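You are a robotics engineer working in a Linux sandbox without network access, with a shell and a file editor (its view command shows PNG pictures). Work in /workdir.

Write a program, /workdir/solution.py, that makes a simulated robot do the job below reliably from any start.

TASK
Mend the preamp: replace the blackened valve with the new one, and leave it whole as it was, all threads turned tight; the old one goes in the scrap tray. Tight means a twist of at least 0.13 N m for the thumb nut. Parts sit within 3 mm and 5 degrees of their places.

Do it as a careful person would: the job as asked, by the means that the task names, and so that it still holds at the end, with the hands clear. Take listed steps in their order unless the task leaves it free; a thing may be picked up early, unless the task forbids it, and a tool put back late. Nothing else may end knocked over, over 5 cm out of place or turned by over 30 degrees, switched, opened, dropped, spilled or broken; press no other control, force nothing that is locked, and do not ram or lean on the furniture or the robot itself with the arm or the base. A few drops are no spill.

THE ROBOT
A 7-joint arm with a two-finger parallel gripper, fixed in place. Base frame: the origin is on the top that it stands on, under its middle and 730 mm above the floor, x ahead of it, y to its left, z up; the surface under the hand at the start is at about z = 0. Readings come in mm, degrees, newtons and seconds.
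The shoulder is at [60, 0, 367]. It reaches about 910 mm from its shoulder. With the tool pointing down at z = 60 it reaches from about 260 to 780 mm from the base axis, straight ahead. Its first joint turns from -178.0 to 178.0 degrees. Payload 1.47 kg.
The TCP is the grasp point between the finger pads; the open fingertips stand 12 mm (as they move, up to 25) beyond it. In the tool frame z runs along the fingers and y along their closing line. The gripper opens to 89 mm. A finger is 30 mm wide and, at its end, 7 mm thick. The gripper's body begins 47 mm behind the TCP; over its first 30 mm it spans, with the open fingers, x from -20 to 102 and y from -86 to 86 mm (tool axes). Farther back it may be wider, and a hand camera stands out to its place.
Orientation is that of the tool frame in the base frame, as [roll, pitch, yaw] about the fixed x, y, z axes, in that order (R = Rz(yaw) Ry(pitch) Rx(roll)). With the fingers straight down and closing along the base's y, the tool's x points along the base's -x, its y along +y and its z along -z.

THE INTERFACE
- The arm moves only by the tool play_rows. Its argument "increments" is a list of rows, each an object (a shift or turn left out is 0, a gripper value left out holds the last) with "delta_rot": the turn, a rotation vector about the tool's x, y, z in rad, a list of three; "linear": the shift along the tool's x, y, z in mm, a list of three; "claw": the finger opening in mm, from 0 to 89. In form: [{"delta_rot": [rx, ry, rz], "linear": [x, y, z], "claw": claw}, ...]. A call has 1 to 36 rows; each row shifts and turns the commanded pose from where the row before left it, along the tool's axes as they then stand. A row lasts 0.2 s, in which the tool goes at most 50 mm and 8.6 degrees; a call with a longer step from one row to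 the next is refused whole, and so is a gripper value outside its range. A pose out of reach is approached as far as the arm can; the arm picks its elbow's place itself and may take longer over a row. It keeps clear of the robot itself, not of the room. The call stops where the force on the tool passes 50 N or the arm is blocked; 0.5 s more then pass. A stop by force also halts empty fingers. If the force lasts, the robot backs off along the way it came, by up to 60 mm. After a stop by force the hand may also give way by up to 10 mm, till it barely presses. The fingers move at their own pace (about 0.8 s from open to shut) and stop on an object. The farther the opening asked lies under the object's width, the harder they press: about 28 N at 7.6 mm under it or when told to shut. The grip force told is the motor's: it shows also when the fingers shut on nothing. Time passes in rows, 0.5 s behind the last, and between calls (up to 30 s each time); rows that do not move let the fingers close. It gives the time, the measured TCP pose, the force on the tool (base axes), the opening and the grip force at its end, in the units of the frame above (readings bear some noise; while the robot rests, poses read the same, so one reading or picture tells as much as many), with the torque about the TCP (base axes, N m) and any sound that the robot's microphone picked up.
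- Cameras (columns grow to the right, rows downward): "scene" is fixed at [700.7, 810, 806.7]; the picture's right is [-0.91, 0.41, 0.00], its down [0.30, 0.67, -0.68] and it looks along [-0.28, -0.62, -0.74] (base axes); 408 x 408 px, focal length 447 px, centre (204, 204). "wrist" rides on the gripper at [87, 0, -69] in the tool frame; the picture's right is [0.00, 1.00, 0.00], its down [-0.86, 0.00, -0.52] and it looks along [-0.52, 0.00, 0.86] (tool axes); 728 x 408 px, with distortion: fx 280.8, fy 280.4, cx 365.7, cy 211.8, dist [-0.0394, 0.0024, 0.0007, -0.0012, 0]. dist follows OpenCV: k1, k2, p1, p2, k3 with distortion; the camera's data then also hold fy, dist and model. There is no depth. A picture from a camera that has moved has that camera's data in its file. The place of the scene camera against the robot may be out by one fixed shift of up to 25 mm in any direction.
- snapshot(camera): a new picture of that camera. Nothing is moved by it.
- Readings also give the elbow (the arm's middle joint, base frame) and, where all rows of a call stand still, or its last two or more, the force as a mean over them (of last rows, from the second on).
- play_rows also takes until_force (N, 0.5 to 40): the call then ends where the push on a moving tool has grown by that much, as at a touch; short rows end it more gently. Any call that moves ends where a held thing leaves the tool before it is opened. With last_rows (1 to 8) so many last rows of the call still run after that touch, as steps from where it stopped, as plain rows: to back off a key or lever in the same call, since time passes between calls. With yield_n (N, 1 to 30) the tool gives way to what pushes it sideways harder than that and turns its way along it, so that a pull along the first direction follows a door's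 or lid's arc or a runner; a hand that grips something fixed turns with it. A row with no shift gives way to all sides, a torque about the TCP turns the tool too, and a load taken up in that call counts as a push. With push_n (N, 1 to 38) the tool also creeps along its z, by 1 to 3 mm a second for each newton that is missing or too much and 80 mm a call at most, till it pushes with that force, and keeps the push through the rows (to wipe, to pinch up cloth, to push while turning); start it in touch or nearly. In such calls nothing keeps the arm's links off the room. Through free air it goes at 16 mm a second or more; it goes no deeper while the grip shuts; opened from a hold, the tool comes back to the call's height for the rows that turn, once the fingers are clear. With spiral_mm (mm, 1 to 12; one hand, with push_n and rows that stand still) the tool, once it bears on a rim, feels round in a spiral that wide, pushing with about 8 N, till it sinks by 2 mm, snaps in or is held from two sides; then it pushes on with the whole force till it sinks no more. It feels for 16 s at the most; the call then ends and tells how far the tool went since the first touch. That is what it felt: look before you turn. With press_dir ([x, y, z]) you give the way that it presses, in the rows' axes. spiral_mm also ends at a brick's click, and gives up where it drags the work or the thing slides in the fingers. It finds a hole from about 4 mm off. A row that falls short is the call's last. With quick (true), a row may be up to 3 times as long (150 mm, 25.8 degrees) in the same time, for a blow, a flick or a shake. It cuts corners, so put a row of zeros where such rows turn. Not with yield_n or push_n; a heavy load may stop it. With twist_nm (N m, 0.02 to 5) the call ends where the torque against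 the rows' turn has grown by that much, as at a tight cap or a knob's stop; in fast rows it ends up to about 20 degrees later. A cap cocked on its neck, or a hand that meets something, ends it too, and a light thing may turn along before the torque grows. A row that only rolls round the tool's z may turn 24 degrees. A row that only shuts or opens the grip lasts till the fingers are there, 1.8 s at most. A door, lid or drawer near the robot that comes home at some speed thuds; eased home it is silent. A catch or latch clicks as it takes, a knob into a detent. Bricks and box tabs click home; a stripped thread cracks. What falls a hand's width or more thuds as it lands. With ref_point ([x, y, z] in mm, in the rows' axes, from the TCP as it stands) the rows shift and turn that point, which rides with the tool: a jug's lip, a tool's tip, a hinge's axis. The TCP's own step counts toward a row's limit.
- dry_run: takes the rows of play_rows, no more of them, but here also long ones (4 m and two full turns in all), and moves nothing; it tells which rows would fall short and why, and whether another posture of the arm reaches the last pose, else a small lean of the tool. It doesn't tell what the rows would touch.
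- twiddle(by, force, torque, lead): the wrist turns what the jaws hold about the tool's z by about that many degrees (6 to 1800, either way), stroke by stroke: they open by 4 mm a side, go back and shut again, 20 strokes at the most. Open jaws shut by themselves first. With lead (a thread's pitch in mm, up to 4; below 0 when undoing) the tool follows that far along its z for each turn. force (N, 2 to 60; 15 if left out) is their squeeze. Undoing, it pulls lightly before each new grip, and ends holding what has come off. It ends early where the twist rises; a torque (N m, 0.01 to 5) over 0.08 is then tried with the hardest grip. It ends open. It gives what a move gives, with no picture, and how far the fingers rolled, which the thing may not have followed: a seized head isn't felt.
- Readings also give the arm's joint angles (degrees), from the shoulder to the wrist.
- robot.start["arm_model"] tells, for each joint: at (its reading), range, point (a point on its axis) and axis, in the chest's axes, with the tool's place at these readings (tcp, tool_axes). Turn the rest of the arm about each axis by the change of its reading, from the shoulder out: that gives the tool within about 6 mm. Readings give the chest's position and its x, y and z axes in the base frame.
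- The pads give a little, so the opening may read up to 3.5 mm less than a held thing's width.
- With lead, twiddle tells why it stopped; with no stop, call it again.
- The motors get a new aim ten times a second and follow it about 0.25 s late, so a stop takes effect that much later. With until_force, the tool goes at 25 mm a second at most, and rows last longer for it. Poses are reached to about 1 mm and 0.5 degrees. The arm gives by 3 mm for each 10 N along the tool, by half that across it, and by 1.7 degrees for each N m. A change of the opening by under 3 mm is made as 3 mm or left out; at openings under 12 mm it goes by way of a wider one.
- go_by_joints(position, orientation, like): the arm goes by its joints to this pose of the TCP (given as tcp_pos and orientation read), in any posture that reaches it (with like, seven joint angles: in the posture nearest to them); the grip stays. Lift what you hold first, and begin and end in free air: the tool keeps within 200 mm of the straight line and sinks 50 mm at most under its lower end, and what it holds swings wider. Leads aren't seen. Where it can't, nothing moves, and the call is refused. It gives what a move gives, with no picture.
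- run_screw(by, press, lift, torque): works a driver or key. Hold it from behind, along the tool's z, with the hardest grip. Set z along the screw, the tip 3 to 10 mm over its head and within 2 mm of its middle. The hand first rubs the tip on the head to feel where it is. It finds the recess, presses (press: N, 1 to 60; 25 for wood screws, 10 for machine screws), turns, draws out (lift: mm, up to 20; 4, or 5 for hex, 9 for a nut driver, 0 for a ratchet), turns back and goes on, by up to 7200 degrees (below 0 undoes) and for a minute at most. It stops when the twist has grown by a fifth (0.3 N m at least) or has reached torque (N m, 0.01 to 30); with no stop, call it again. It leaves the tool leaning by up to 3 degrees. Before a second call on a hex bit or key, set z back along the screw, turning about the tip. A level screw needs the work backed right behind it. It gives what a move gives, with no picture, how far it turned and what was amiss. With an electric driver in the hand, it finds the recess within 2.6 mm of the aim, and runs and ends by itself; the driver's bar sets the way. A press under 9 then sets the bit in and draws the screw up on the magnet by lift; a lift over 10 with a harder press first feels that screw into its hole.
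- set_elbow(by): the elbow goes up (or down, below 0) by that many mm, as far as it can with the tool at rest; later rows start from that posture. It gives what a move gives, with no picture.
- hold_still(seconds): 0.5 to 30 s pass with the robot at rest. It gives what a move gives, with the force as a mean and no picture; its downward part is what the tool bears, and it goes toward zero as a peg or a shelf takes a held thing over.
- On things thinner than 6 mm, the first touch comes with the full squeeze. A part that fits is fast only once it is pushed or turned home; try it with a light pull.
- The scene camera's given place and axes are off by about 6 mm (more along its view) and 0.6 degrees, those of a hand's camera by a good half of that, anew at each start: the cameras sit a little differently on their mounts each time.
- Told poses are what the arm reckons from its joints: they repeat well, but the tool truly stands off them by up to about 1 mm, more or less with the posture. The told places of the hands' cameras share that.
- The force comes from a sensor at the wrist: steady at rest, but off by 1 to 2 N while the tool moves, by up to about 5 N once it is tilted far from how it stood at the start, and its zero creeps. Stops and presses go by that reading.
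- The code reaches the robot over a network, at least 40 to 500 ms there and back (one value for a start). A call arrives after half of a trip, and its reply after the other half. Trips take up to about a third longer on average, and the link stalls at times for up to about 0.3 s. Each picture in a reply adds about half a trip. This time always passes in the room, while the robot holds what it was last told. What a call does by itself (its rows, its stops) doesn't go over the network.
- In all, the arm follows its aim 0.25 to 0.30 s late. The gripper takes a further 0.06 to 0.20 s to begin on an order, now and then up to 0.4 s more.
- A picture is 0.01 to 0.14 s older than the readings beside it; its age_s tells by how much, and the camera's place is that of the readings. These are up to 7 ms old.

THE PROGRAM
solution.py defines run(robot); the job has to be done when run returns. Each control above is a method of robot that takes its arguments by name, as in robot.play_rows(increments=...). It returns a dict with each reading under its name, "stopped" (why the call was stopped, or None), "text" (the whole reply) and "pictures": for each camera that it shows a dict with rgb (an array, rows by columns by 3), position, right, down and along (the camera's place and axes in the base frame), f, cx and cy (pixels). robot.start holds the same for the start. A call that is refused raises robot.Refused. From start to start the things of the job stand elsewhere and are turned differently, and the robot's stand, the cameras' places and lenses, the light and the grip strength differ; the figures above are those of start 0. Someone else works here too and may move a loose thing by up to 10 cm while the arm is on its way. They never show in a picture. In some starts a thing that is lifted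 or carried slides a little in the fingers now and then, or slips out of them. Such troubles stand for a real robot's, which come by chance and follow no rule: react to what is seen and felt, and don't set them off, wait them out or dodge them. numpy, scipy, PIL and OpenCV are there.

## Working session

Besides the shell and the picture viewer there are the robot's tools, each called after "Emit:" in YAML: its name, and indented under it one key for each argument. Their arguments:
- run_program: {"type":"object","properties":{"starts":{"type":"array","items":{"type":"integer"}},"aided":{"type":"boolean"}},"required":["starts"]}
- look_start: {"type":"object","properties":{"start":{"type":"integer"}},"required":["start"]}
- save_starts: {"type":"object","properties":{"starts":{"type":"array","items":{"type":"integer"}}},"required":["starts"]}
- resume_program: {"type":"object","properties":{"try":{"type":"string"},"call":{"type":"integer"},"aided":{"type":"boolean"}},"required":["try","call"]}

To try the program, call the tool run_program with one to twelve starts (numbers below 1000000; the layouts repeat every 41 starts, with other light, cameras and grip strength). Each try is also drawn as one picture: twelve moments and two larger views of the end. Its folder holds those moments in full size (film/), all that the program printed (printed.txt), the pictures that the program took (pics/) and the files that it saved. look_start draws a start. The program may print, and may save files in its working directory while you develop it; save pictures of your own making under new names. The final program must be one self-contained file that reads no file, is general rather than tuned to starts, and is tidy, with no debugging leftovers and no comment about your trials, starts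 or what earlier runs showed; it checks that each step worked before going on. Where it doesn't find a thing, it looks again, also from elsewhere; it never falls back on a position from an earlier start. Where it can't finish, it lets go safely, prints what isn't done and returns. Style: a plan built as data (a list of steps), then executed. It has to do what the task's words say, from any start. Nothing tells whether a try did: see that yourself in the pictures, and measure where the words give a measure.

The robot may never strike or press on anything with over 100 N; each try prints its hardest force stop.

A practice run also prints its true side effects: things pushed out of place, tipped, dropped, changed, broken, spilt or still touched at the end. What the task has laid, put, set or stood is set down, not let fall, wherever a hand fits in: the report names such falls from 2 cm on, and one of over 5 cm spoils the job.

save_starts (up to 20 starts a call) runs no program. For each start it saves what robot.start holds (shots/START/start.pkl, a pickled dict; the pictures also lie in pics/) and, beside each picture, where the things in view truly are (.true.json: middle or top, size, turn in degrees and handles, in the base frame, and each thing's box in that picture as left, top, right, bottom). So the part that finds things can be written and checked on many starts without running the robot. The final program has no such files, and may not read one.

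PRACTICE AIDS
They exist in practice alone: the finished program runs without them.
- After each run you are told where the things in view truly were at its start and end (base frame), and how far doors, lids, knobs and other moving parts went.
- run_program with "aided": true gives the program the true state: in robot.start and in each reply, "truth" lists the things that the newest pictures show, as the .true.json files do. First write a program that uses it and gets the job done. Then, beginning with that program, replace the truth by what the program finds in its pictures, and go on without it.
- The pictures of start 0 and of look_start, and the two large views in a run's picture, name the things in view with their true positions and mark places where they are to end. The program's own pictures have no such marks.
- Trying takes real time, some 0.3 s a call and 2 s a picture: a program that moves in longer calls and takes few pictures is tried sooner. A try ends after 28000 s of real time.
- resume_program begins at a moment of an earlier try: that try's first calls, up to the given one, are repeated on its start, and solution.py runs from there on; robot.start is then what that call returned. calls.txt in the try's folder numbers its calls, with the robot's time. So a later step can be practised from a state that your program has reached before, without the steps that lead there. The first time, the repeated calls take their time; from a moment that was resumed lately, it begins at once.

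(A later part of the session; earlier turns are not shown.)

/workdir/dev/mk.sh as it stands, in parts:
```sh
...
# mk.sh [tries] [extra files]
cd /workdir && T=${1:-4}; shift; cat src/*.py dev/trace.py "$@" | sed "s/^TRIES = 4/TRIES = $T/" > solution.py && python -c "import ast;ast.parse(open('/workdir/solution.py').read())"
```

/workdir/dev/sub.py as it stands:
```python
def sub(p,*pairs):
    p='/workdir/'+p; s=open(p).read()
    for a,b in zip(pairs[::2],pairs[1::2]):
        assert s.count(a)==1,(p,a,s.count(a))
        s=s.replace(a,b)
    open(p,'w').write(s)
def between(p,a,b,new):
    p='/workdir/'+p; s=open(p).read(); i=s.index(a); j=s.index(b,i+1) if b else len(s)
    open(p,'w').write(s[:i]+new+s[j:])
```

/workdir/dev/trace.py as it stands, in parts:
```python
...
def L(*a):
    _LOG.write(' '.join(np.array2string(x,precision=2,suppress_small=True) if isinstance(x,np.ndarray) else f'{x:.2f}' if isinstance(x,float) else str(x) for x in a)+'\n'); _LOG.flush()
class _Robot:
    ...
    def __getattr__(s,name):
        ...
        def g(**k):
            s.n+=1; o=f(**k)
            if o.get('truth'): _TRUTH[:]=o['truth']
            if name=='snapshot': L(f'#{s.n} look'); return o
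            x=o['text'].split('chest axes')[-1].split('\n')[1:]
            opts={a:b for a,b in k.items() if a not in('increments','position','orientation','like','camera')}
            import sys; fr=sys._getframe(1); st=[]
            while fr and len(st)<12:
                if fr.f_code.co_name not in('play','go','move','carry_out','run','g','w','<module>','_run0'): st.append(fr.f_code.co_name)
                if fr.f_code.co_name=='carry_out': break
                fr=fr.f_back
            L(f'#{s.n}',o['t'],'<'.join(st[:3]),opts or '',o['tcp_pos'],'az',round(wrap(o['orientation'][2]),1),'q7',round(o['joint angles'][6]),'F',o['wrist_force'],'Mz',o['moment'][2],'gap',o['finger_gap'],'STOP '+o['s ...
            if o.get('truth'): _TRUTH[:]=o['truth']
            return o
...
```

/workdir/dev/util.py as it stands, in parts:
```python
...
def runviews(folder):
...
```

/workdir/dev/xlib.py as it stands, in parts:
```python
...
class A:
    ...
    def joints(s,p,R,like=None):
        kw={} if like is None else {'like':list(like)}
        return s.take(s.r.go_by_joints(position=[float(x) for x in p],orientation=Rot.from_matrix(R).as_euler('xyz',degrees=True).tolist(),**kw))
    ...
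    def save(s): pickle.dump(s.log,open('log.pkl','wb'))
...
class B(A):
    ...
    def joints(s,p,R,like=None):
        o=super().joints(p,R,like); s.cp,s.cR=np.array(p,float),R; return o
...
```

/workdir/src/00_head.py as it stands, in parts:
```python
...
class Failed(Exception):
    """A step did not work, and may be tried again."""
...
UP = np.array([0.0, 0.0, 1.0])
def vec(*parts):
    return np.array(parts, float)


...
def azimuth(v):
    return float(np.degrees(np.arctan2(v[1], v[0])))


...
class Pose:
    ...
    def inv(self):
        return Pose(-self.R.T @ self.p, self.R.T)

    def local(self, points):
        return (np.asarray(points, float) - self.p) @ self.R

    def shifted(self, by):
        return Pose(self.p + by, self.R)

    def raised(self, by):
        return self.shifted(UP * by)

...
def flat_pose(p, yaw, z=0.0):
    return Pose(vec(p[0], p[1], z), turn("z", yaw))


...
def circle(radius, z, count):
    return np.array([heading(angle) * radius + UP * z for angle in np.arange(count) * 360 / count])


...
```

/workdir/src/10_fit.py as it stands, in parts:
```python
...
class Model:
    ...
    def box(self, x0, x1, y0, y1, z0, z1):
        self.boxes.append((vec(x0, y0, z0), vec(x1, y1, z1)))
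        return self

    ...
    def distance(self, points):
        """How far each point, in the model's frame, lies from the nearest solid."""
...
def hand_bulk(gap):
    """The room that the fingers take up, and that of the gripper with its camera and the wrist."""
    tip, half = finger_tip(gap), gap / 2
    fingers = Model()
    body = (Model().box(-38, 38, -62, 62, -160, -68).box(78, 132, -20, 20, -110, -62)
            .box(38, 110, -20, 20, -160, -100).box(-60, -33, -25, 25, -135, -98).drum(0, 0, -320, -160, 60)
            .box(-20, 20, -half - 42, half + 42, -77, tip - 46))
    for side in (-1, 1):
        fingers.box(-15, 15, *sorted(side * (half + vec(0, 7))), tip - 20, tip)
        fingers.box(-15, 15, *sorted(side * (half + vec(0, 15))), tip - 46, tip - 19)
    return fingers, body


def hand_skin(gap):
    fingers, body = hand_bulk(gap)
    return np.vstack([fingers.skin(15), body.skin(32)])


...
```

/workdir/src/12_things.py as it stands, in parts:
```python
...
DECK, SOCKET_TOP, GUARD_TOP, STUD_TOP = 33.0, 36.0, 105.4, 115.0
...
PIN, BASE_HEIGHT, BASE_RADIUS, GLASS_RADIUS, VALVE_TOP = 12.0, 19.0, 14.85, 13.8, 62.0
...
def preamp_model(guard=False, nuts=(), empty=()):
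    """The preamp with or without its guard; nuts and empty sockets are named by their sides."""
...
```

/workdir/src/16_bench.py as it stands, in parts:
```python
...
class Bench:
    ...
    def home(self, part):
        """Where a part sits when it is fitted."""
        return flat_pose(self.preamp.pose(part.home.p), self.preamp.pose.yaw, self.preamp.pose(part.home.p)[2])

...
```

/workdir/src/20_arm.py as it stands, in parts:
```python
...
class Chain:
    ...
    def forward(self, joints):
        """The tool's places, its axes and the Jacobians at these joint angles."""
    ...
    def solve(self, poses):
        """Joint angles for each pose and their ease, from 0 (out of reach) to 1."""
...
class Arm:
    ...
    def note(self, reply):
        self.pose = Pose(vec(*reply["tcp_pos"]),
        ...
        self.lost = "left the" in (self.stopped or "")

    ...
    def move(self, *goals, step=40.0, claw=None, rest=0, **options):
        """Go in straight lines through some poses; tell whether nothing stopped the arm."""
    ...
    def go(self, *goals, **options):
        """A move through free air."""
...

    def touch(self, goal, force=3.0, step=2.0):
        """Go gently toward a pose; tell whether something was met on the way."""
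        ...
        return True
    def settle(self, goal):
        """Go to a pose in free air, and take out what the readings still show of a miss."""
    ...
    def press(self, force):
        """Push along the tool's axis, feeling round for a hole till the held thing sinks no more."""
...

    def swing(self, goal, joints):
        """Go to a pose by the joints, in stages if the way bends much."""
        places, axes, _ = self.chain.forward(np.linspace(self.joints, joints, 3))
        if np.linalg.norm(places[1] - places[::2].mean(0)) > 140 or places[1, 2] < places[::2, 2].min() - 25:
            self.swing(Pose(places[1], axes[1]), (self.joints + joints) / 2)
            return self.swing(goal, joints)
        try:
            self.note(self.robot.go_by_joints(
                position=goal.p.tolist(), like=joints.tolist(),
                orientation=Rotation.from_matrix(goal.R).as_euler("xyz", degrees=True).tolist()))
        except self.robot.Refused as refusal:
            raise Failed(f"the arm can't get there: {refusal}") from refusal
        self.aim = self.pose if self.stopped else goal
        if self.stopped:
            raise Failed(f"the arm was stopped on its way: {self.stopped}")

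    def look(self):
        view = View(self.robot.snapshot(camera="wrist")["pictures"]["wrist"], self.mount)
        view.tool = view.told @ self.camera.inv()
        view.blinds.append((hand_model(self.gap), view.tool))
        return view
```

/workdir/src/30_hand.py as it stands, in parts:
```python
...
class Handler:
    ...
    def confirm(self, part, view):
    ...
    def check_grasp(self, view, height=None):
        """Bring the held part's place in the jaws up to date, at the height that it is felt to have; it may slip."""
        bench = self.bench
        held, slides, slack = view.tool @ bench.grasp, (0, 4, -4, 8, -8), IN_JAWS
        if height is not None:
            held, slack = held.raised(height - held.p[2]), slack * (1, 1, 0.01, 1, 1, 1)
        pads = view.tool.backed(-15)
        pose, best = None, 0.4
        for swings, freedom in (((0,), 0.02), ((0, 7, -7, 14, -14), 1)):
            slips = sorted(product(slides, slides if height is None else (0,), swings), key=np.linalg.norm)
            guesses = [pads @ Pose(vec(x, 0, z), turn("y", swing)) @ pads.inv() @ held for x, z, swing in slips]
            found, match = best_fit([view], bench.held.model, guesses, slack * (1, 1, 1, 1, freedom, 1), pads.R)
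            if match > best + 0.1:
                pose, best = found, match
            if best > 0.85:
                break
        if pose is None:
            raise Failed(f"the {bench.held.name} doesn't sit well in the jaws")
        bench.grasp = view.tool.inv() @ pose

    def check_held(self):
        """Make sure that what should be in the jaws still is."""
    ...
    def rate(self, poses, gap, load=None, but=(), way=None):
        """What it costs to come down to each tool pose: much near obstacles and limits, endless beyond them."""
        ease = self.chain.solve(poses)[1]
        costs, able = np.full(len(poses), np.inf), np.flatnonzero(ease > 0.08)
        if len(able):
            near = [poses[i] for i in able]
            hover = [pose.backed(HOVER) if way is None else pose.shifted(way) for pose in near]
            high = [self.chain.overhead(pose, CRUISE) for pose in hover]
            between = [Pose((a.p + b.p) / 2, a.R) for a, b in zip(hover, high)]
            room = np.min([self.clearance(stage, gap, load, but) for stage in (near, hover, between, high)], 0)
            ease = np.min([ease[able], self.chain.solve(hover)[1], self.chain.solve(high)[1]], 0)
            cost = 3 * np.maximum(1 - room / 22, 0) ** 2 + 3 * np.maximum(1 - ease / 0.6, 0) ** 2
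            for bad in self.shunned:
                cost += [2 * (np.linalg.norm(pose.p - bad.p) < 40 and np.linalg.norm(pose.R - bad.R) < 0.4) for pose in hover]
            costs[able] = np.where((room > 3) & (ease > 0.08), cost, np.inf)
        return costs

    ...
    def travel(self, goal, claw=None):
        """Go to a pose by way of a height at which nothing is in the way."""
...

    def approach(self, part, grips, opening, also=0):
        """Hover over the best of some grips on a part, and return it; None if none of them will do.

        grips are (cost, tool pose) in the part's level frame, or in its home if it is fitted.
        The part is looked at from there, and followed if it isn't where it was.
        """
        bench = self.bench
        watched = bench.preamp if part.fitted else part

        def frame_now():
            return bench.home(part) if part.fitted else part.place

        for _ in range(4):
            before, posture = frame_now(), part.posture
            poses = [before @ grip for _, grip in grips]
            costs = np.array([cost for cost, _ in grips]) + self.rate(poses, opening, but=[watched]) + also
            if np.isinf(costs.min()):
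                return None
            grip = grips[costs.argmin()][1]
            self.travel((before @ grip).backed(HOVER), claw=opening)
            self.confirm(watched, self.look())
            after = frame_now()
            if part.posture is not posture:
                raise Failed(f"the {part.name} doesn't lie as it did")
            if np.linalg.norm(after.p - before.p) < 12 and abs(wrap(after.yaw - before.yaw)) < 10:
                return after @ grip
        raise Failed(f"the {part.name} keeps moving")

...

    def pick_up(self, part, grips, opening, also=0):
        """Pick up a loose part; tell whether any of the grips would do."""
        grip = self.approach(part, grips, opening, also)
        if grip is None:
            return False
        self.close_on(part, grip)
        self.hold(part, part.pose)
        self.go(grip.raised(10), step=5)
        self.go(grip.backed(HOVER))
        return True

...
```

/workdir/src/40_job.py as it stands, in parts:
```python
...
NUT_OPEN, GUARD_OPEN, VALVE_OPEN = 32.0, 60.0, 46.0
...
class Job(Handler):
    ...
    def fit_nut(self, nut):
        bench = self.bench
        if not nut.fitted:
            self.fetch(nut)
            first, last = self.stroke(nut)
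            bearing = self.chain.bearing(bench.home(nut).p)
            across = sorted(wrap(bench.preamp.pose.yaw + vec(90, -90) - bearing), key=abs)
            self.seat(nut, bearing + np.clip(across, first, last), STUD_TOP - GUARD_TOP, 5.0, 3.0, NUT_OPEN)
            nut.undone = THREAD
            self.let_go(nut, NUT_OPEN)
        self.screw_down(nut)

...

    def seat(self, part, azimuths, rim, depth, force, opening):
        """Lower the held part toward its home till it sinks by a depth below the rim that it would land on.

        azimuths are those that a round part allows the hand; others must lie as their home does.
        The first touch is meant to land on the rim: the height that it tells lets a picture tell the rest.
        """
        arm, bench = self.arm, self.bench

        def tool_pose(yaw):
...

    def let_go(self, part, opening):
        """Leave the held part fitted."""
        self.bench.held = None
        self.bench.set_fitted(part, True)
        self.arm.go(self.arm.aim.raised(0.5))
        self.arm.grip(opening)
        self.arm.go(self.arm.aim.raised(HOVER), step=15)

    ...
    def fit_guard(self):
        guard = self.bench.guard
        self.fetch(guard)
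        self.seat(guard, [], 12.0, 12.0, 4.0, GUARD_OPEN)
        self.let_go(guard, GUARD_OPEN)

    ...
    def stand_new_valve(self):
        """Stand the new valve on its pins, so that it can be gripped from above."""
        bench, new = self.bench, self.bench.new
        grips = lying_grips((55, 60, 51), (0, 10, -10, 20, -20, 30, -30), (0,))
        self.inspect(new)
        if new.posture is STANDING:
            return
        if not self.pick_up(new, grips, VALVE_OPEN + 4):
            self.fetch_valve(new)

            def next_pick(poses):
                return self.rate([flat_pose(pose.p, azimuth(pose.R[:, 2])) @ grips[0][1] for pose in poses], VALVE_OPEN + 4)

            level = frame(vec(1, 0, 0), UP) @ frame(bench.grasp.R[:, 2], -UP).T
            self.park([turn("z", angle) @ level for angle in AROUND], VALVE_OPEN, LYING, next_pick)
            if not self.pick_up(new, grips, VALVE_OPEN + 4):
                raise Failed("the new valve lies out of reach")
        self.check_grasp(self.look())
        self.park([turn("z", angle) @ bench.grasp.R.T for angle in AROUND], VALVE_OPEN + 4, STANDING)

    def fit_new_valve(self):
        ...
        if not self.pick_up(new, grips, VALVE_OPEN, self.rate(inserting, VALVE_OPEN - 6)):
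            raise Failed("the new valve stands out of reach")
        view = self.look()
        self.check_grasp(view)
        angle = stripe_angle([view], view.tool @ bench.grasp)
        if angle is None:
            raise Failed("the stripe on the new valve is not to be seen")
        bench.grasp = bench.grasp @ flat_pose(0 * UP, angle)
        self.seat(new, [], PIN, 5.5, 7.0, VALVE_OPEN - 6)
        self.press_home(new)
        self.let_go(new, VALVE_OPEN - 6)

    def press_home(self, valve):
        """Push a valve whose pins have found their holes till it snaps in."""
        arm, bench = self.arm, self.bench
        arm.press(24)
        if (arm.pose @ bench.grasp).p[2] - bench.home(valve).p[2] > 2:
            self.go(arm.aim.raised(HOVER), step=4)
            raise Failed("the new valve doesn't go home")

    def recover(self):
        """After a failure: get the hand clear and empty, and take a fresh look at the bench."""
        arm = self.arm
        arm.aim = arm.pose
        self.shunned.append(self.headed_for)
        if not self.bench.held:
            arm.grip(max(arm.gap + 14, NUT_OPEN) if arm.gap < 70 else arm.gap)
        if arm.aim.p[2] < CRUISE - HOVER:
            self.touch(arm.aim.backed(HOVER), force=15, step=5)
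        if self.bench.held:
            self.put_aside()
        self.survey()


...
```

```bash
cd /workdir && W=190 dev/ctx 030 7 'FAILED the new valve slipped' 9 1; echo; W=170 dev/ctx 030 0 'FAILED the fingers' 9 0;  echo; W=170 dev/ctx 030 0 'FAILED the arm can' 9 0; echo;  W=170 dev/ctx 030 5 'FAILED the place' 4 0; W=170 dev/ctx 030 5 'FAILED the right' 5 0;  W=170 dev/ctx 030 7 'FAILED the right' 5 0
```

```text
 fit 100 match 0.93 moved [ 1.4 0.3 -0. ] [ 0.92 -0.69 -0. ]
 seen new valve True [539.06 159.1 15. ] 120.05 err [0.3 0.6] true z 15.0 yaw -165.0 tilt 92
#193 363.20 come_down<close_on<pick_up [497.8,227.7,44.8] az -59.00 q7 153 F [0.0,1.1,0.5] Mz -0.06 gap 50.00 
#194 365.60 touch<touch<come_down uf6 [512.9,202.3,28.4] az -59.00 q7 154 F [0.0,0.7,-0.1] Mz -0.04 gap 50.00 
#195 367.00 grip<shut_on<close_on [512.9,202.7,28.3] az -59.00 q7 154 F [0.3,1.1,0.4] Mz -0.05 gap 27.30 
 hold [13.9 0. 50.68] [-179.92 32.41 0.14]
#196 368.20 pick_up<stand_new_valve<fit_new_valve [512.5,203.3,38.5] az -59.00 q7 153 F [0.4,1.2,-0.8] Mz -0.11 gap 27.30 
#197 369.80 pick_up<stand_new_valve<fit_new_valve [494.3,236.5,53.3] az -58.90 q7 152 F [-0.1,1.1,0.5] Mz -0.05 gap 0.00 STOP stopped in row 2: the held thing left the tool 
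 FAILED the arm was stopped on its way: stopped in row 2: the held thing left the tool
 FAILED the new valve slipped out of the jaws
#198 371.20 grip<recover [494.4,236.5,53.2] az -59.00 q7 152 F [-0.2,1.1,0.2] Mz -0.04 gap 32.10 

#169 344.80 grip<travel<approach [423.8,293.5,180.3] az -101.40 q7 156 F [-0.1,-0.5,0.3] Mz 0.01 gap 50.50 
#170 350.70 touch<touch<travel uf10 [423.9,292.9,57.1] az -101.50 q7 160 F [-0.1,-0.4,0.3] Mz 0.00 gap 50.50 
#171 look
 fit 100 match 0.88 moved [ 0.13 -0.39 0.68] [-1.35 -0.6 0. ]
 best(1) 100 match 0.86 moved [2.29 0.14 0.52] [ 1.99 -0.51 -0. ]
 seen new valve True [387.48 219.76 15.68] 48.23 err [-0.5 0.1] true z 15.0 yaw 122.0 tilt 92
#172 352.10 come_down<close_on<pick_up [421.4,285.6,49.9] az -102.40 q7 161 F [-4.5,3.3,1.7] Mz 0.41 gap 49.90 
#173 353.40 touch<touch<come_down uf6 [421.5,284.7,48.9] az -102.40 q7 161 F [-0.7,-0.4,0.1] Mz 0.06 gap 50.50 STOP touch@3
#174 354.50 come_down<close_on<pick_up [422.5,294.0,55.8] az -102.40 q7 161 F [-0.3,-0.8,0.1] Mz 0.00 gap 50.50 
 FAILED the fingers met something at the new valve

#211 428.60 touch<touch<come_down uf6 [387.6,316.7,29.1] az -45.00 q7 156 F [0.2,-0.6,-0.2] Mz 0.02 gap 49.90 
#212 429.90 grip<shut_on<close_on [387.4,316.8,29.1] az -44.90 q7 156 F [0.3,-0.6,0.4] Mz 0.00 gap 27.30 
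 hold [17.03 0. 47.77] [-179.96 37.48 0.07]
#213 431.30 pick_up<stand_new_valve<fit_new_valve [387.3,316.7,39.4] az -44.90 q7 156 F [0.4,-0.5,-0.2] Mz 0.01 gap 27.30 
#214 432.40 pick_up<stand_new_valve<fit_new_valve [361.6,342.4,55.0] az -45.00 q7 155 F [0.1,-0.9,-0.6] Mz 0.05 gap 27.30 
#215 look
 best(2) 100 match 0.96 moved [ 1.69 -1.89 0.93] [0.31 0. 0.28]
 grasp [19.26 0.15 49.32] [-179.86 37.48 -0.29] vs home
#216 435.20 travel<park<stand_new_valve [360.9,342.3,230.6] az -44.90 q7 141 F [0.5,-0.6,-0.3] Mz -0.01 gap 27.30 
 FAILED the arm can't get there: it found no way there; nothing moved

#330 511.20 touch<touch<recover uf15 [568.3,339.7,191.4] az 117.20 q7 -93 F [0.1,-0.3,-0.3] Mz -0.03 gap 27.60 
#331 513.50 swing<travel<park [675.2,256.8,180.7] az 57.10 q7 -47 F [0.5,-0.5,-0.2] Mz 0.01 gap 27.60 
#332 517.20 touch<touch<travel uf10 [674.9,256.2,110.0] az 57.30 q7 -48 F [0.6,-0.5,0.1] Mz 0.01 gap 27.60 
#333 look
 FAILED the place for the new valve isn't free
#119 226.80 unscrew<remove_nut [545.2,301.7,148.3] az -178.20 q7 -135 F [0.4,0.0,-0.1] Mz -0.01 gap 20.00 
#120 228.10 unscrew<remove_nut [544.4,302.0,170.7] az -178.20 q7 -136 F [0.3,0.0,-0.2] Mz -0.01 gap 20.00 
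#121 229.50 travel<park<put_aside [545.2,301.6,183.4] az -178.30 q7 -136 F [0.3,0.0,-0.1] Mz -0.01 gap 20.00 
#122 233.80 swing<travel<park [515.3,244.2,173.9] az -24.40 q7 56 F [0.5,-0.1,0.3] Mz -0.01 gap 0.00 STOP the held thing left the tool heard: thud
 FAILED the arm was stopped on its way: the held thing left the tool
 FAILED the right thumb nut slipped out of the jaws
#107 202.20 unscrew<remove_nut [314.0,26.2,148.9] az 156.00 q7 -136 F [-0.4,0.3,-0.3] Mz 0.00 gap 19.20 
#108 203.40 unscrew<remove_nut [313.6,26.0,171.3] az 155.90 q7 -136 F [0.1,0.5,-0.3] Mz 0.00 gap 19.20 
#109 204.70 travel<park<put_aside [313.9,25.8,183.9] az 155.90 q7 -136 F [-0.2,0.4,-0.4] Mz -0.01 gap 19.20 
#110 206.40 swing<travel<park [554.7,60.5,179.4] az 135.00 q7 -128 F [-0.3,0.3,-0.8] Mz 0.00 gap 19.20 
#111 211.10 touch<touch<travel uf10 [554.6,60.1,76.4] az 135.00 q7 -128 F [-0.3,0.9,-0.2] Mz 0.00 gap 0.00 STOP stopped in row 22: the held thing left the tool 
 FAILED the right thumb nut slipped out of the jaws
```

```bash
cd /workdir && sed -n '172,173p' runs/030_start0/calls.txt | cut -c1-300; cat > /tmp/v.py <<'EOF'
exec(open('/workdir/dev/util.py').read())
V=runviews('/workdir/runs/030_start0'); v=V[171]; P=v.parts['preamp']; m=preamp_model(False,(),(1,))
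print(P.p,P.yaw, v.tool.p, v.tool.R)
T=Pose(vec(421.4,285.6,49.9),v.tool.R)
print([s.distance(T.local(P(m.rims))).min().round(1) for s in hand_bulk(50)], m.distance(P.local(T(hand_skin(50)))).min().round(1))
for z in range(35,116,10): print(z,T.local(P((82,0,z))))
print(T.local(P([(98,-37,33),(98,0,33)])))
Image.fromarray(np.clip(v.rgb*1.4,0,255).astype(np.uint8)).save('/workdir/dev/t.png')
EOF
python /tmp/v.py
```

```text
172 352.1 s play_rows
173 353.4 s play_rows
[535.58 378.48  -0.22] -113.37912912228231 [422.58 293.72  56.33] [[-0.12 -0.98 -0.16]
 [-0.62  0.2  -0.76]
 [ 0.78  0.   -0.63]]
[np.float64(14.4), np.float64(3.8)] 4.4
35 [-32.74 -76.4  -17.01]
45 [-24.97 -76.35 -23.3 ]
55 [-17.21 -76.29 -29.6 ]
65 [ -9.44 -76.23 -35.9 ]
75 [ -1.67 -76.18 -42.19]
85 [  6.1  -76.12 -48.49]
95 [ 13.87 -76.07 -54.79]
105 [ 21.64 -76.01 -61.08]
115 [ 29.41 -75.95 -67.38]
[[-29.32 -36.94  -9.26]
 [-24.44 -73.17  -3.56]]
```

View /workdir/dev/t.png

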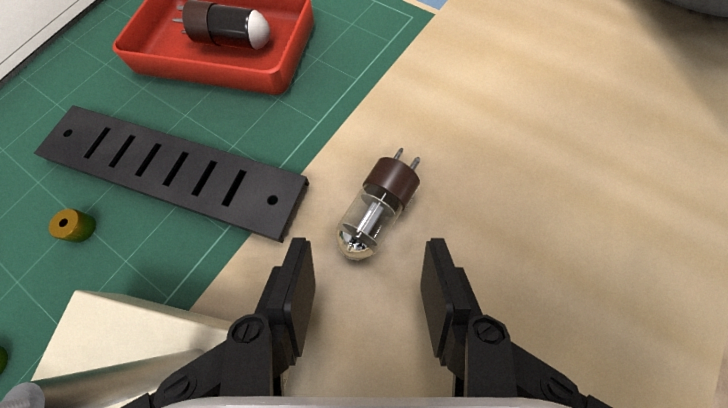

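```bash
cd /workdir && cat > /tmp/e.py <<'EOF'
import sys; sys.path.insert(0,'/workdir/dev')
from sub import *
sub('src/10_fit.py',".box(-20, 20, -half - 42, half + 42, -77, tip - 46))",".box(-22, 22, -half - 52, half + 52, -85, tip - 46))")
between('src/20_arm.py','    def swing(self','    def look(self','''    def swing(self, goal, joints):
        """Go to a pose by the joints, in stages if the way bends much, and by rows if that is refused."""
        places, axes, _ = self.chain.forward(np.linspace(self.joints, joints, 13))
        way = list(map(Pose, places, axes))
        if np.linalg.norm(places[6] - places[::12].mean(0)) > 140 or places[6, 2] < places[::12, 2].min() - 25:
            self.swing(way[6], (self.joints + joints) / 2)
            return self.swing(goal, joints)
        try:
            self.note(self.robot.go_by_joints(
                position=goal.p.tolist(), like=joints.tolist(),
                orientation=Rotation.from_matrix(goal.R).as_euler("xyz", degrees=True).tolist()))
            self.aim = self.pose if self.stopped else goal
        except self.robot.Refused:
            self.move(*way[1:-1], goal)
        if self.stopped or np.linalg.norm(self.pose.p - goal.p) > 10:
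            raise Failed(f"the arm didn't get there: {self.stopped}")

''')
sub('src/30_hand.py','''            if match > best + 0.1:
                pose, best = found, match
            if best > 0.85:
                break
''','''            if match > best + 0.1:
                pose, best = found, match
            if best > 0.68:
                break
''','''        ease = self.chain.solve(poses)[1]
        costs, able''','''        joints, ease = self.chain.solve(poses)
        costs, able''','''            for bad in self.shunned:''','''            cost += np.abs(joints[able] - self.arm.joints).max(1) / 1000
            for bad in self.shunned:''',
"    def approach(self, part, grips, opening, also=0):","    def approach(self, part, grips, opening, also=0, limit=np.inf):",
"            if np.isinf(costs.min()):\n                return None","            if costs.min() >= limit:\n                return None",
"    def pick_up(self, part, grips, opening, also=0):","    def pick_up(self, part, grips, opening, also=0, limit=np.inf):",
"self.approach(part, grips, opening, also)","self.approach(part, grips, opening, also, limit)")
sub('src/40_job.py',"        if not self.pick_up(new, grips, VALVE_OPEN + 4):\n            self.fetch_valve","        if not self.pick_up(new, grips, VALVE_OPEN + 4, limit=2.0):\n            self.fetch_valve",
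"        self.seat(new, [], PIN, 5.5, 7.0, VALVE_OPEN - 6)\n        self.press_home(new)\n","        self.press_home(new)\n",
"            self.seat(nut, bearing + np.clip(across, first, last), STUD_TOP - GUARD_TOP, 5.0, 3.0, NUT_OPEN)\n",
"            self.line_up(nut, STUD_TOP - GUARD_TOP, NUT_OPEN, bearing + np.clip(across, first, last))\n            self.sink(nut, STUD_TOP - GUARD_TOP, 5.0)\n",
"        self.seat(guard, [], 12.0, 12.0, 4.0, GUARD_OPEN)\n","        self.line_up(guard, 12.0, GUARD_OPEN)\n        self.sink(guard, 12.0, 12.0)\n")
between('src/40_job.py','    def seat(self','    def let_go','''    def fitting(self, part, height=0.0):
        """The tool pose that has the held part at a height over its home."""
        return self.bench.home(part).raised(height) @ self.bench.grasp.inv()

    def line_up(self, part, rim, opening, azimuths=()):
        """Bring the held part just over the rim of its home; a round one with the hand at one of some azimuths.

        It is first set on the rim a little aside: the height felt there lets a picture tell just how it is held.
        """
        arm, bench = self.arm, self.bench
        spins = [azimuth(self.fitting(part).R[:, 0]) - angle for angle in azimuths] or [0]
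        grasps = [bench.grasp @ flat_pose(0 * UP, spin) for spin in spins]
        costs = self.rate([bench.home(part) @ grasp.inv() for grasp in grasps], opening, but=[bench.preamp])
        if np.isinf(costs.min()):
            raise Failed(f"the place of the {part.name} is out of reach")
        bench.grasp = grasps[(costs + 0.2 * np.arange(len(costs))).argmin()]
        for _ in range(3):
            before = bench.preamp.pose
            self.travel(self.fitting(part, rim + 25))
            view = self.look()
            self.check_grasp(view)
            self.confirm(bench.preamp, view)
            if np.linalg.norm(bench.preamp.pose.p - before.p) < 12:
                break
        aside = self.fitting(part, rim).shifted(2.2 * arm.aim.R[:, 1])
        self.go(aside.raised(25), aside.raised(10), step=10)
        if not self.touch(aside.raised(-6)):
            raise Failed(f"the {part.name} meets no rim")
        self.check_grasp(self.look(), bench.home(part).p[2] + rim)
        self.go(arm.aim.raised(3))

    def sink(self, part, rim, depth):
        """Lower a part that is lined up till it sinks by a depth below the rim, lifting it for each new try."""
        arm, bench = self.arm, self.bench
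        for miss in [*np.zeros((3, 3)), *circle(0.7, 0, 6), *circle(1.4, 0, 8)]:
            goal = self.fitting(part, rim).shifted(miss)
            arm.settle(goal.raised(3))
            self.touch(goal.raised(-depth - 4), force=4)
            sunk = goal.p[2] - arm.pose.p[2]
            if sunk > max(depth / 2, depth - 4):
                return
            self.check_grasp(self.look(), bench.home(part).p[2] + rim if sunk < 0.6 else None)
            self.go(arm.aim.raised(3 + max(sunk, 0)))
        raise Failed(f"the {part.name} doesn't go into its place")

''')
between('src/40_job.py','    def press_home','    def recover','''    def press_home(self, valve):
        """Put the held valve's pins into their holes and push it till it snaps in."""
        arm = self.arm
        self.line_up(valve, PIN, VALVE_OPEN - 6)
        for _ in range(3):
            arm.settle(self.fitting(valve, PIN + 3))
            self.touch(self.fitting(valve, PIN - 3))
            arm.press(24)
            self.check_held()
            if arm.pose.p[2] < self.fitting(valve).p[2] + 2:
                return
            self.go(Pose(arm.aim.p, self.fitting(valve).R).raised(PIN), step=3)
            self.check_grasp(self.look())
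        raise Failed("the new valve doesn't go home")

''')
sub('dev/trace.py',"            s.n+=1; o=f(**k)\n","""            s.n+=1
            try: o=f(**k)
            except s.Refused as e:
                L(f'#{s.n} REFUSED',e,{a:np.round(b).tolist() for a,b in k.items() if a!='increments'},'from',s.q); raise
            s.q=o.get('joint angles')
""")
EOF
python /tmp/e.py; dev/mk.sh 3
```

```text
(no output)
```

Emit:
run_program:
  starts: [0,5,7]
  aided: true

```text
start 0: the program ran to its end; ended at 1056 s after 586 calls; force stops 0; side effects: none; picture: runs/031_start0/film.png
truly, at the start (base frame, mm): valve preamp middle [554.0, 371.0, 58.0], turned -114.0 degrees; valve guard middle [538.0, 379.0, 100.0], turned -114.0 degrees; valve middle [550.0, 406.0, 61.0], turned -114.0 degrees; valve middle [405.0, 238.0, 15.0], turned 122.0 degrees; thumb nut middle [570.0, 454.0, 112.0], turned -114.0 degrees; thumb nut middle [505.0, 304.0, 112.0], turned -114.0 degrees; blackened valve middle [526.0, 351.0, 61.0], turned -114.0 degrees; scrap tray top [498.0, 67.0, 4.0], turned 67.0 degrees
truly, at the end (base frame, mm): valve preamp middle [552.0, 372.0, 58.0], turned -113.0 degrees; valve guard middle [535.0, 378.0, 100.0], turned -113.0 degrees; valve middle [547.0, 406.0, 61.0], turned -113.0 degrees; valve middle [524.0, 351.0, 61.0], turned -113.0 degrees; thumb nut middle [567.0, 454.0, 112.0], turned -11.0 degrees; thumb nut middle [503.0, 303.0, 112.0], turned -6.0 degrees; blackened valve middle [495.0, 78.0, 19.0], turned -90.0 degrees; scrap tray top [499.0, 67.0, 4.0], turned 67.0 degrees; valve block middle [716.0, 225.0, 10.0], turned -135.0 degrees; scrap tray middle [499.0, 67.0, 13.0], turned 67.0 degrees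; preamp leaflet middle [726.0, -43.0, 133.0], turned -129.0 degrees; noise module middle [424.0, -109.0, 26.0], turned -138.0 degrees
Trying to screw on the left thumb nut: the left thumb nut doesn't get tight.
Trying to screw on the right thumb nut: the right thumb nut doesn't get tight.
The preamp is mended.

start 5: the program ran to its end; ended at 480 s after 269 calls; force stops 0; side effects: none; picture: runs/031_start5/film.png
truly, at the start (base frame, mm): valve preamp middle [612.0, 388.0, 58.0], turned -111.0 degrees; valve guard middle [595.0, 395.0, 100.0], turned -111.0 degrees; valve middle [605.0, 423.0, 61.0], turned -111.0 degrees; valve middle [750.0, 200.0, 15.0], turned -69.0 degrees; thumb nut middle [623.0, 471.0, 112.0], turned -111.0 degrees; thumb nut middle [566.0, 318.0, 112.0], turned -111.0 degrees; blackened valve middle [584.0, 367.0, 61.0], turned -111.0 degrees; scrap tray top [632.0, 142.0, 4.0], turned 33.0 degrees; scrap tray middle [632.0, 142.0, 13.0], turned 33.0 degrees; noise module middle [530.0, -3.0, 26.0], turned -138.0 degrees
truly, at the end (base frame, mm): valve preamp middle [588.0, 373.0, 58.0], turned -110.0 degrees; valve guard middle [420.0, 210.0, 5.0], turned -45.0 degrees; valve middle [581.0, 408.0, 61.0], turned -110.0 degrees; valve middle [675.0, 240.0, 37.0], turned -161.0 degrees; thumb nut middle [451.0, 286.0, 7.0], turned 116.0 degrees; thumb nut middle [479.0, 211.0, 7.0], turned 119.0 degrees; blackened valve middle [631.0, 142.0, 19.0], turned 76.0 degrees; scrap tray top [632.0, 142.0, 4.0], turned 33.0 degrees
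Trying to fit the new valve: the stripe on the new valve is not to be seen.
Trying to fit the new valve: the new valve isn't where it was.
Trying to fit the new valve: the new valve isn't where it was.
Not done: fit the new valve; put the guard back; screw on the left thumb nut; screw on the right thumb nut; slide the preamp back.

start 7: the program ran to its end; ended at 422 s after 239 calls; force stops 0; side effects: none; picture: runs/031_start7/film.png
truly, at the start (base frame, mm): valve preamp middle [364.0, 92.0, 58.0], turned -115.0 degrees; valve guard middle [348.0, 99.0, 100.0], turned -115.0 degrees; valve middle [361.0, 127.0, 61.0], turned -115.0 degrees; valve middle [508.0, 270.0, 15.0], turned 103.0 degrees; thumb nut middle [383.0, 174.0, 112.0], turned -115.0 degrees; thumb nut middle [314.0, 25.0, 112.0], turned -115.0 degrees; blackened valve middle [335.0, 72.0, 61.0], turned -115.0 degrees; scrap tray top [495.0, -35.0, 4.0], turned -135.0 degrees; noise module middle [424.0, -109.0, 26.0], turned -138.0 degrees; scrap tray middle [495.0, -35.0, 13.0], turned -135.0 degrees; preamp leaflet middle [720.0, -82.0, 133.0], turned -135.0 degrees; modular synth case middle [245.0, -175.0, 22.0], turned -135.0 degrees; modular synth leaflet middle [406.0, -420.0, 133.0], turned -135.0 degrees
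truly, at the end (base frame, mm): valve preamp middle [364.0, 92.0, 58.0], turned -115.0 degrees; valve guard middle [632.0, 148.0, 5.0], turned -75.0 degrees; valve middle [360.0, 127.0, 61.0], turned -115.0 degrees; valve middle [527.0, 149.0, 37.0], turned -68.0 degrees; thumb nut middle [540.0, 91.0, 7.0], turned 64.0 degrees; thumb nut middle [585.0, 46.0, 7.0], turned 100.0 degrees; blackened valve middle [490.0, -44.0, 19.0], turned 49.0 degrees; scrap tray top [495.0, -35.0, 4.0], turned -135.0 degrees; noise module middle [424.0, -109.0, 26.0], turned -138.0 degrees; modular synth case middle [245.0, -175.0, 22.0], turned -135.0 degrees; scrap tray middle [495.0, -35.0, 13.0], turned -135.0 degrees; modular synth leaflet middle [406.0, -420.0, 133.0], turned -135.0 degrees; screw block middle [139.0, -387.0, 8.0], turned -135.0 degrees; preamp leaflet middle [720.0, -82.0, 133.0], turned -135.0 degrees
Trying to fit the new valve: the stripe on the new valve is not to be seen.
Trying to fit the new valve: the new valve isn't where it was.
Trying to fit the new valve: the new valve isn't where it was.
Not done: fit the new valve; put the guard back; screw on the left thumb nut; screw on the right thumb nut; slide the preamp back.
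```

```bash
cd /workdir; ls; ls dev src; wc -l src/*.py; cat dev/tr dev/ctx dev/mk.sh
```

```text
dev
pics
runs
shots
solution.py
src
start0
dev:
c1.py
collect.py
ctx
g1.py
geo0.py
geo1.pkl
geo1.py
k1.py
m0.png
m12.png
m24.png
m36.png
mk.sh
mont.py
mounts.pkl
p1.py
p2.py
reach.py
s1.py
sub.py
t.png
t1.py
t2.png
tile.py
tr
trace.py
util.py
v1.py
v2.py
v3.py
v4.py
v5.py
xlib.py

src:
00_head.py
10_fit.py
12_things.py
14_ground.py
16_bench.py
20_arm.py
30_hand.py
40_job.py
  129 src/00_head.py
  347 src/10_fit.py
  245 src/12_things.py
   80 src/14_ground.py
  101 src/16_bench.py
  180 src/20_arm.py
  298 src/30_hand.py
  475 src/40_job.py
 1855 total
#!/bin/bash
# tr run start from-pattern count
sed -n "/$3/,\$p" /workdir/runs/$1_start$2/trace.txt | grep -v 'survey\|travel<\|^$' | sed -e 's/stopped in row \([0-9]*\): the force on the tool changed by as much as was asked.*/touch@\1/' -e "s/{'until_force': \(.*\)}/uf\1/" -e 's/, /,/g' -e 's/  */ /g' | uniq | cut -c1-${5:-170} | head -${4:-40}
#!/bin/bash
# ctx run start pattern before after [nth]
grep -v 'search\|^$' /workdir/runs/$1_start$2/trace.txt | grep -B$4 -A$5 -m${6:-1} "$3" | tail -n $(($4+$5+1)) | sed -e 's/stopped in row \([0-9]*\): the force on the tool changed.*/touch@\1/' -e "s/{'until_force': \([0-9.]*\)}/uf\1/" -e 's/, /,/g' -e 's/  */ /g' -e 's/; the commanded pose is now the measured one//' | uniq | cut -c1-${W:-150}
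#!/bin/bash
# mk.sh [tries] [extra files]
cd /workdir && T=${1:-4}; shift; cat src/*.py dev/trace.py "$@" | sed "s/^TRIES = 4/TRIES = $T/" > solution.py && python -c "import ast;ast.parse(open('/workdir/solution.py').read())"
```

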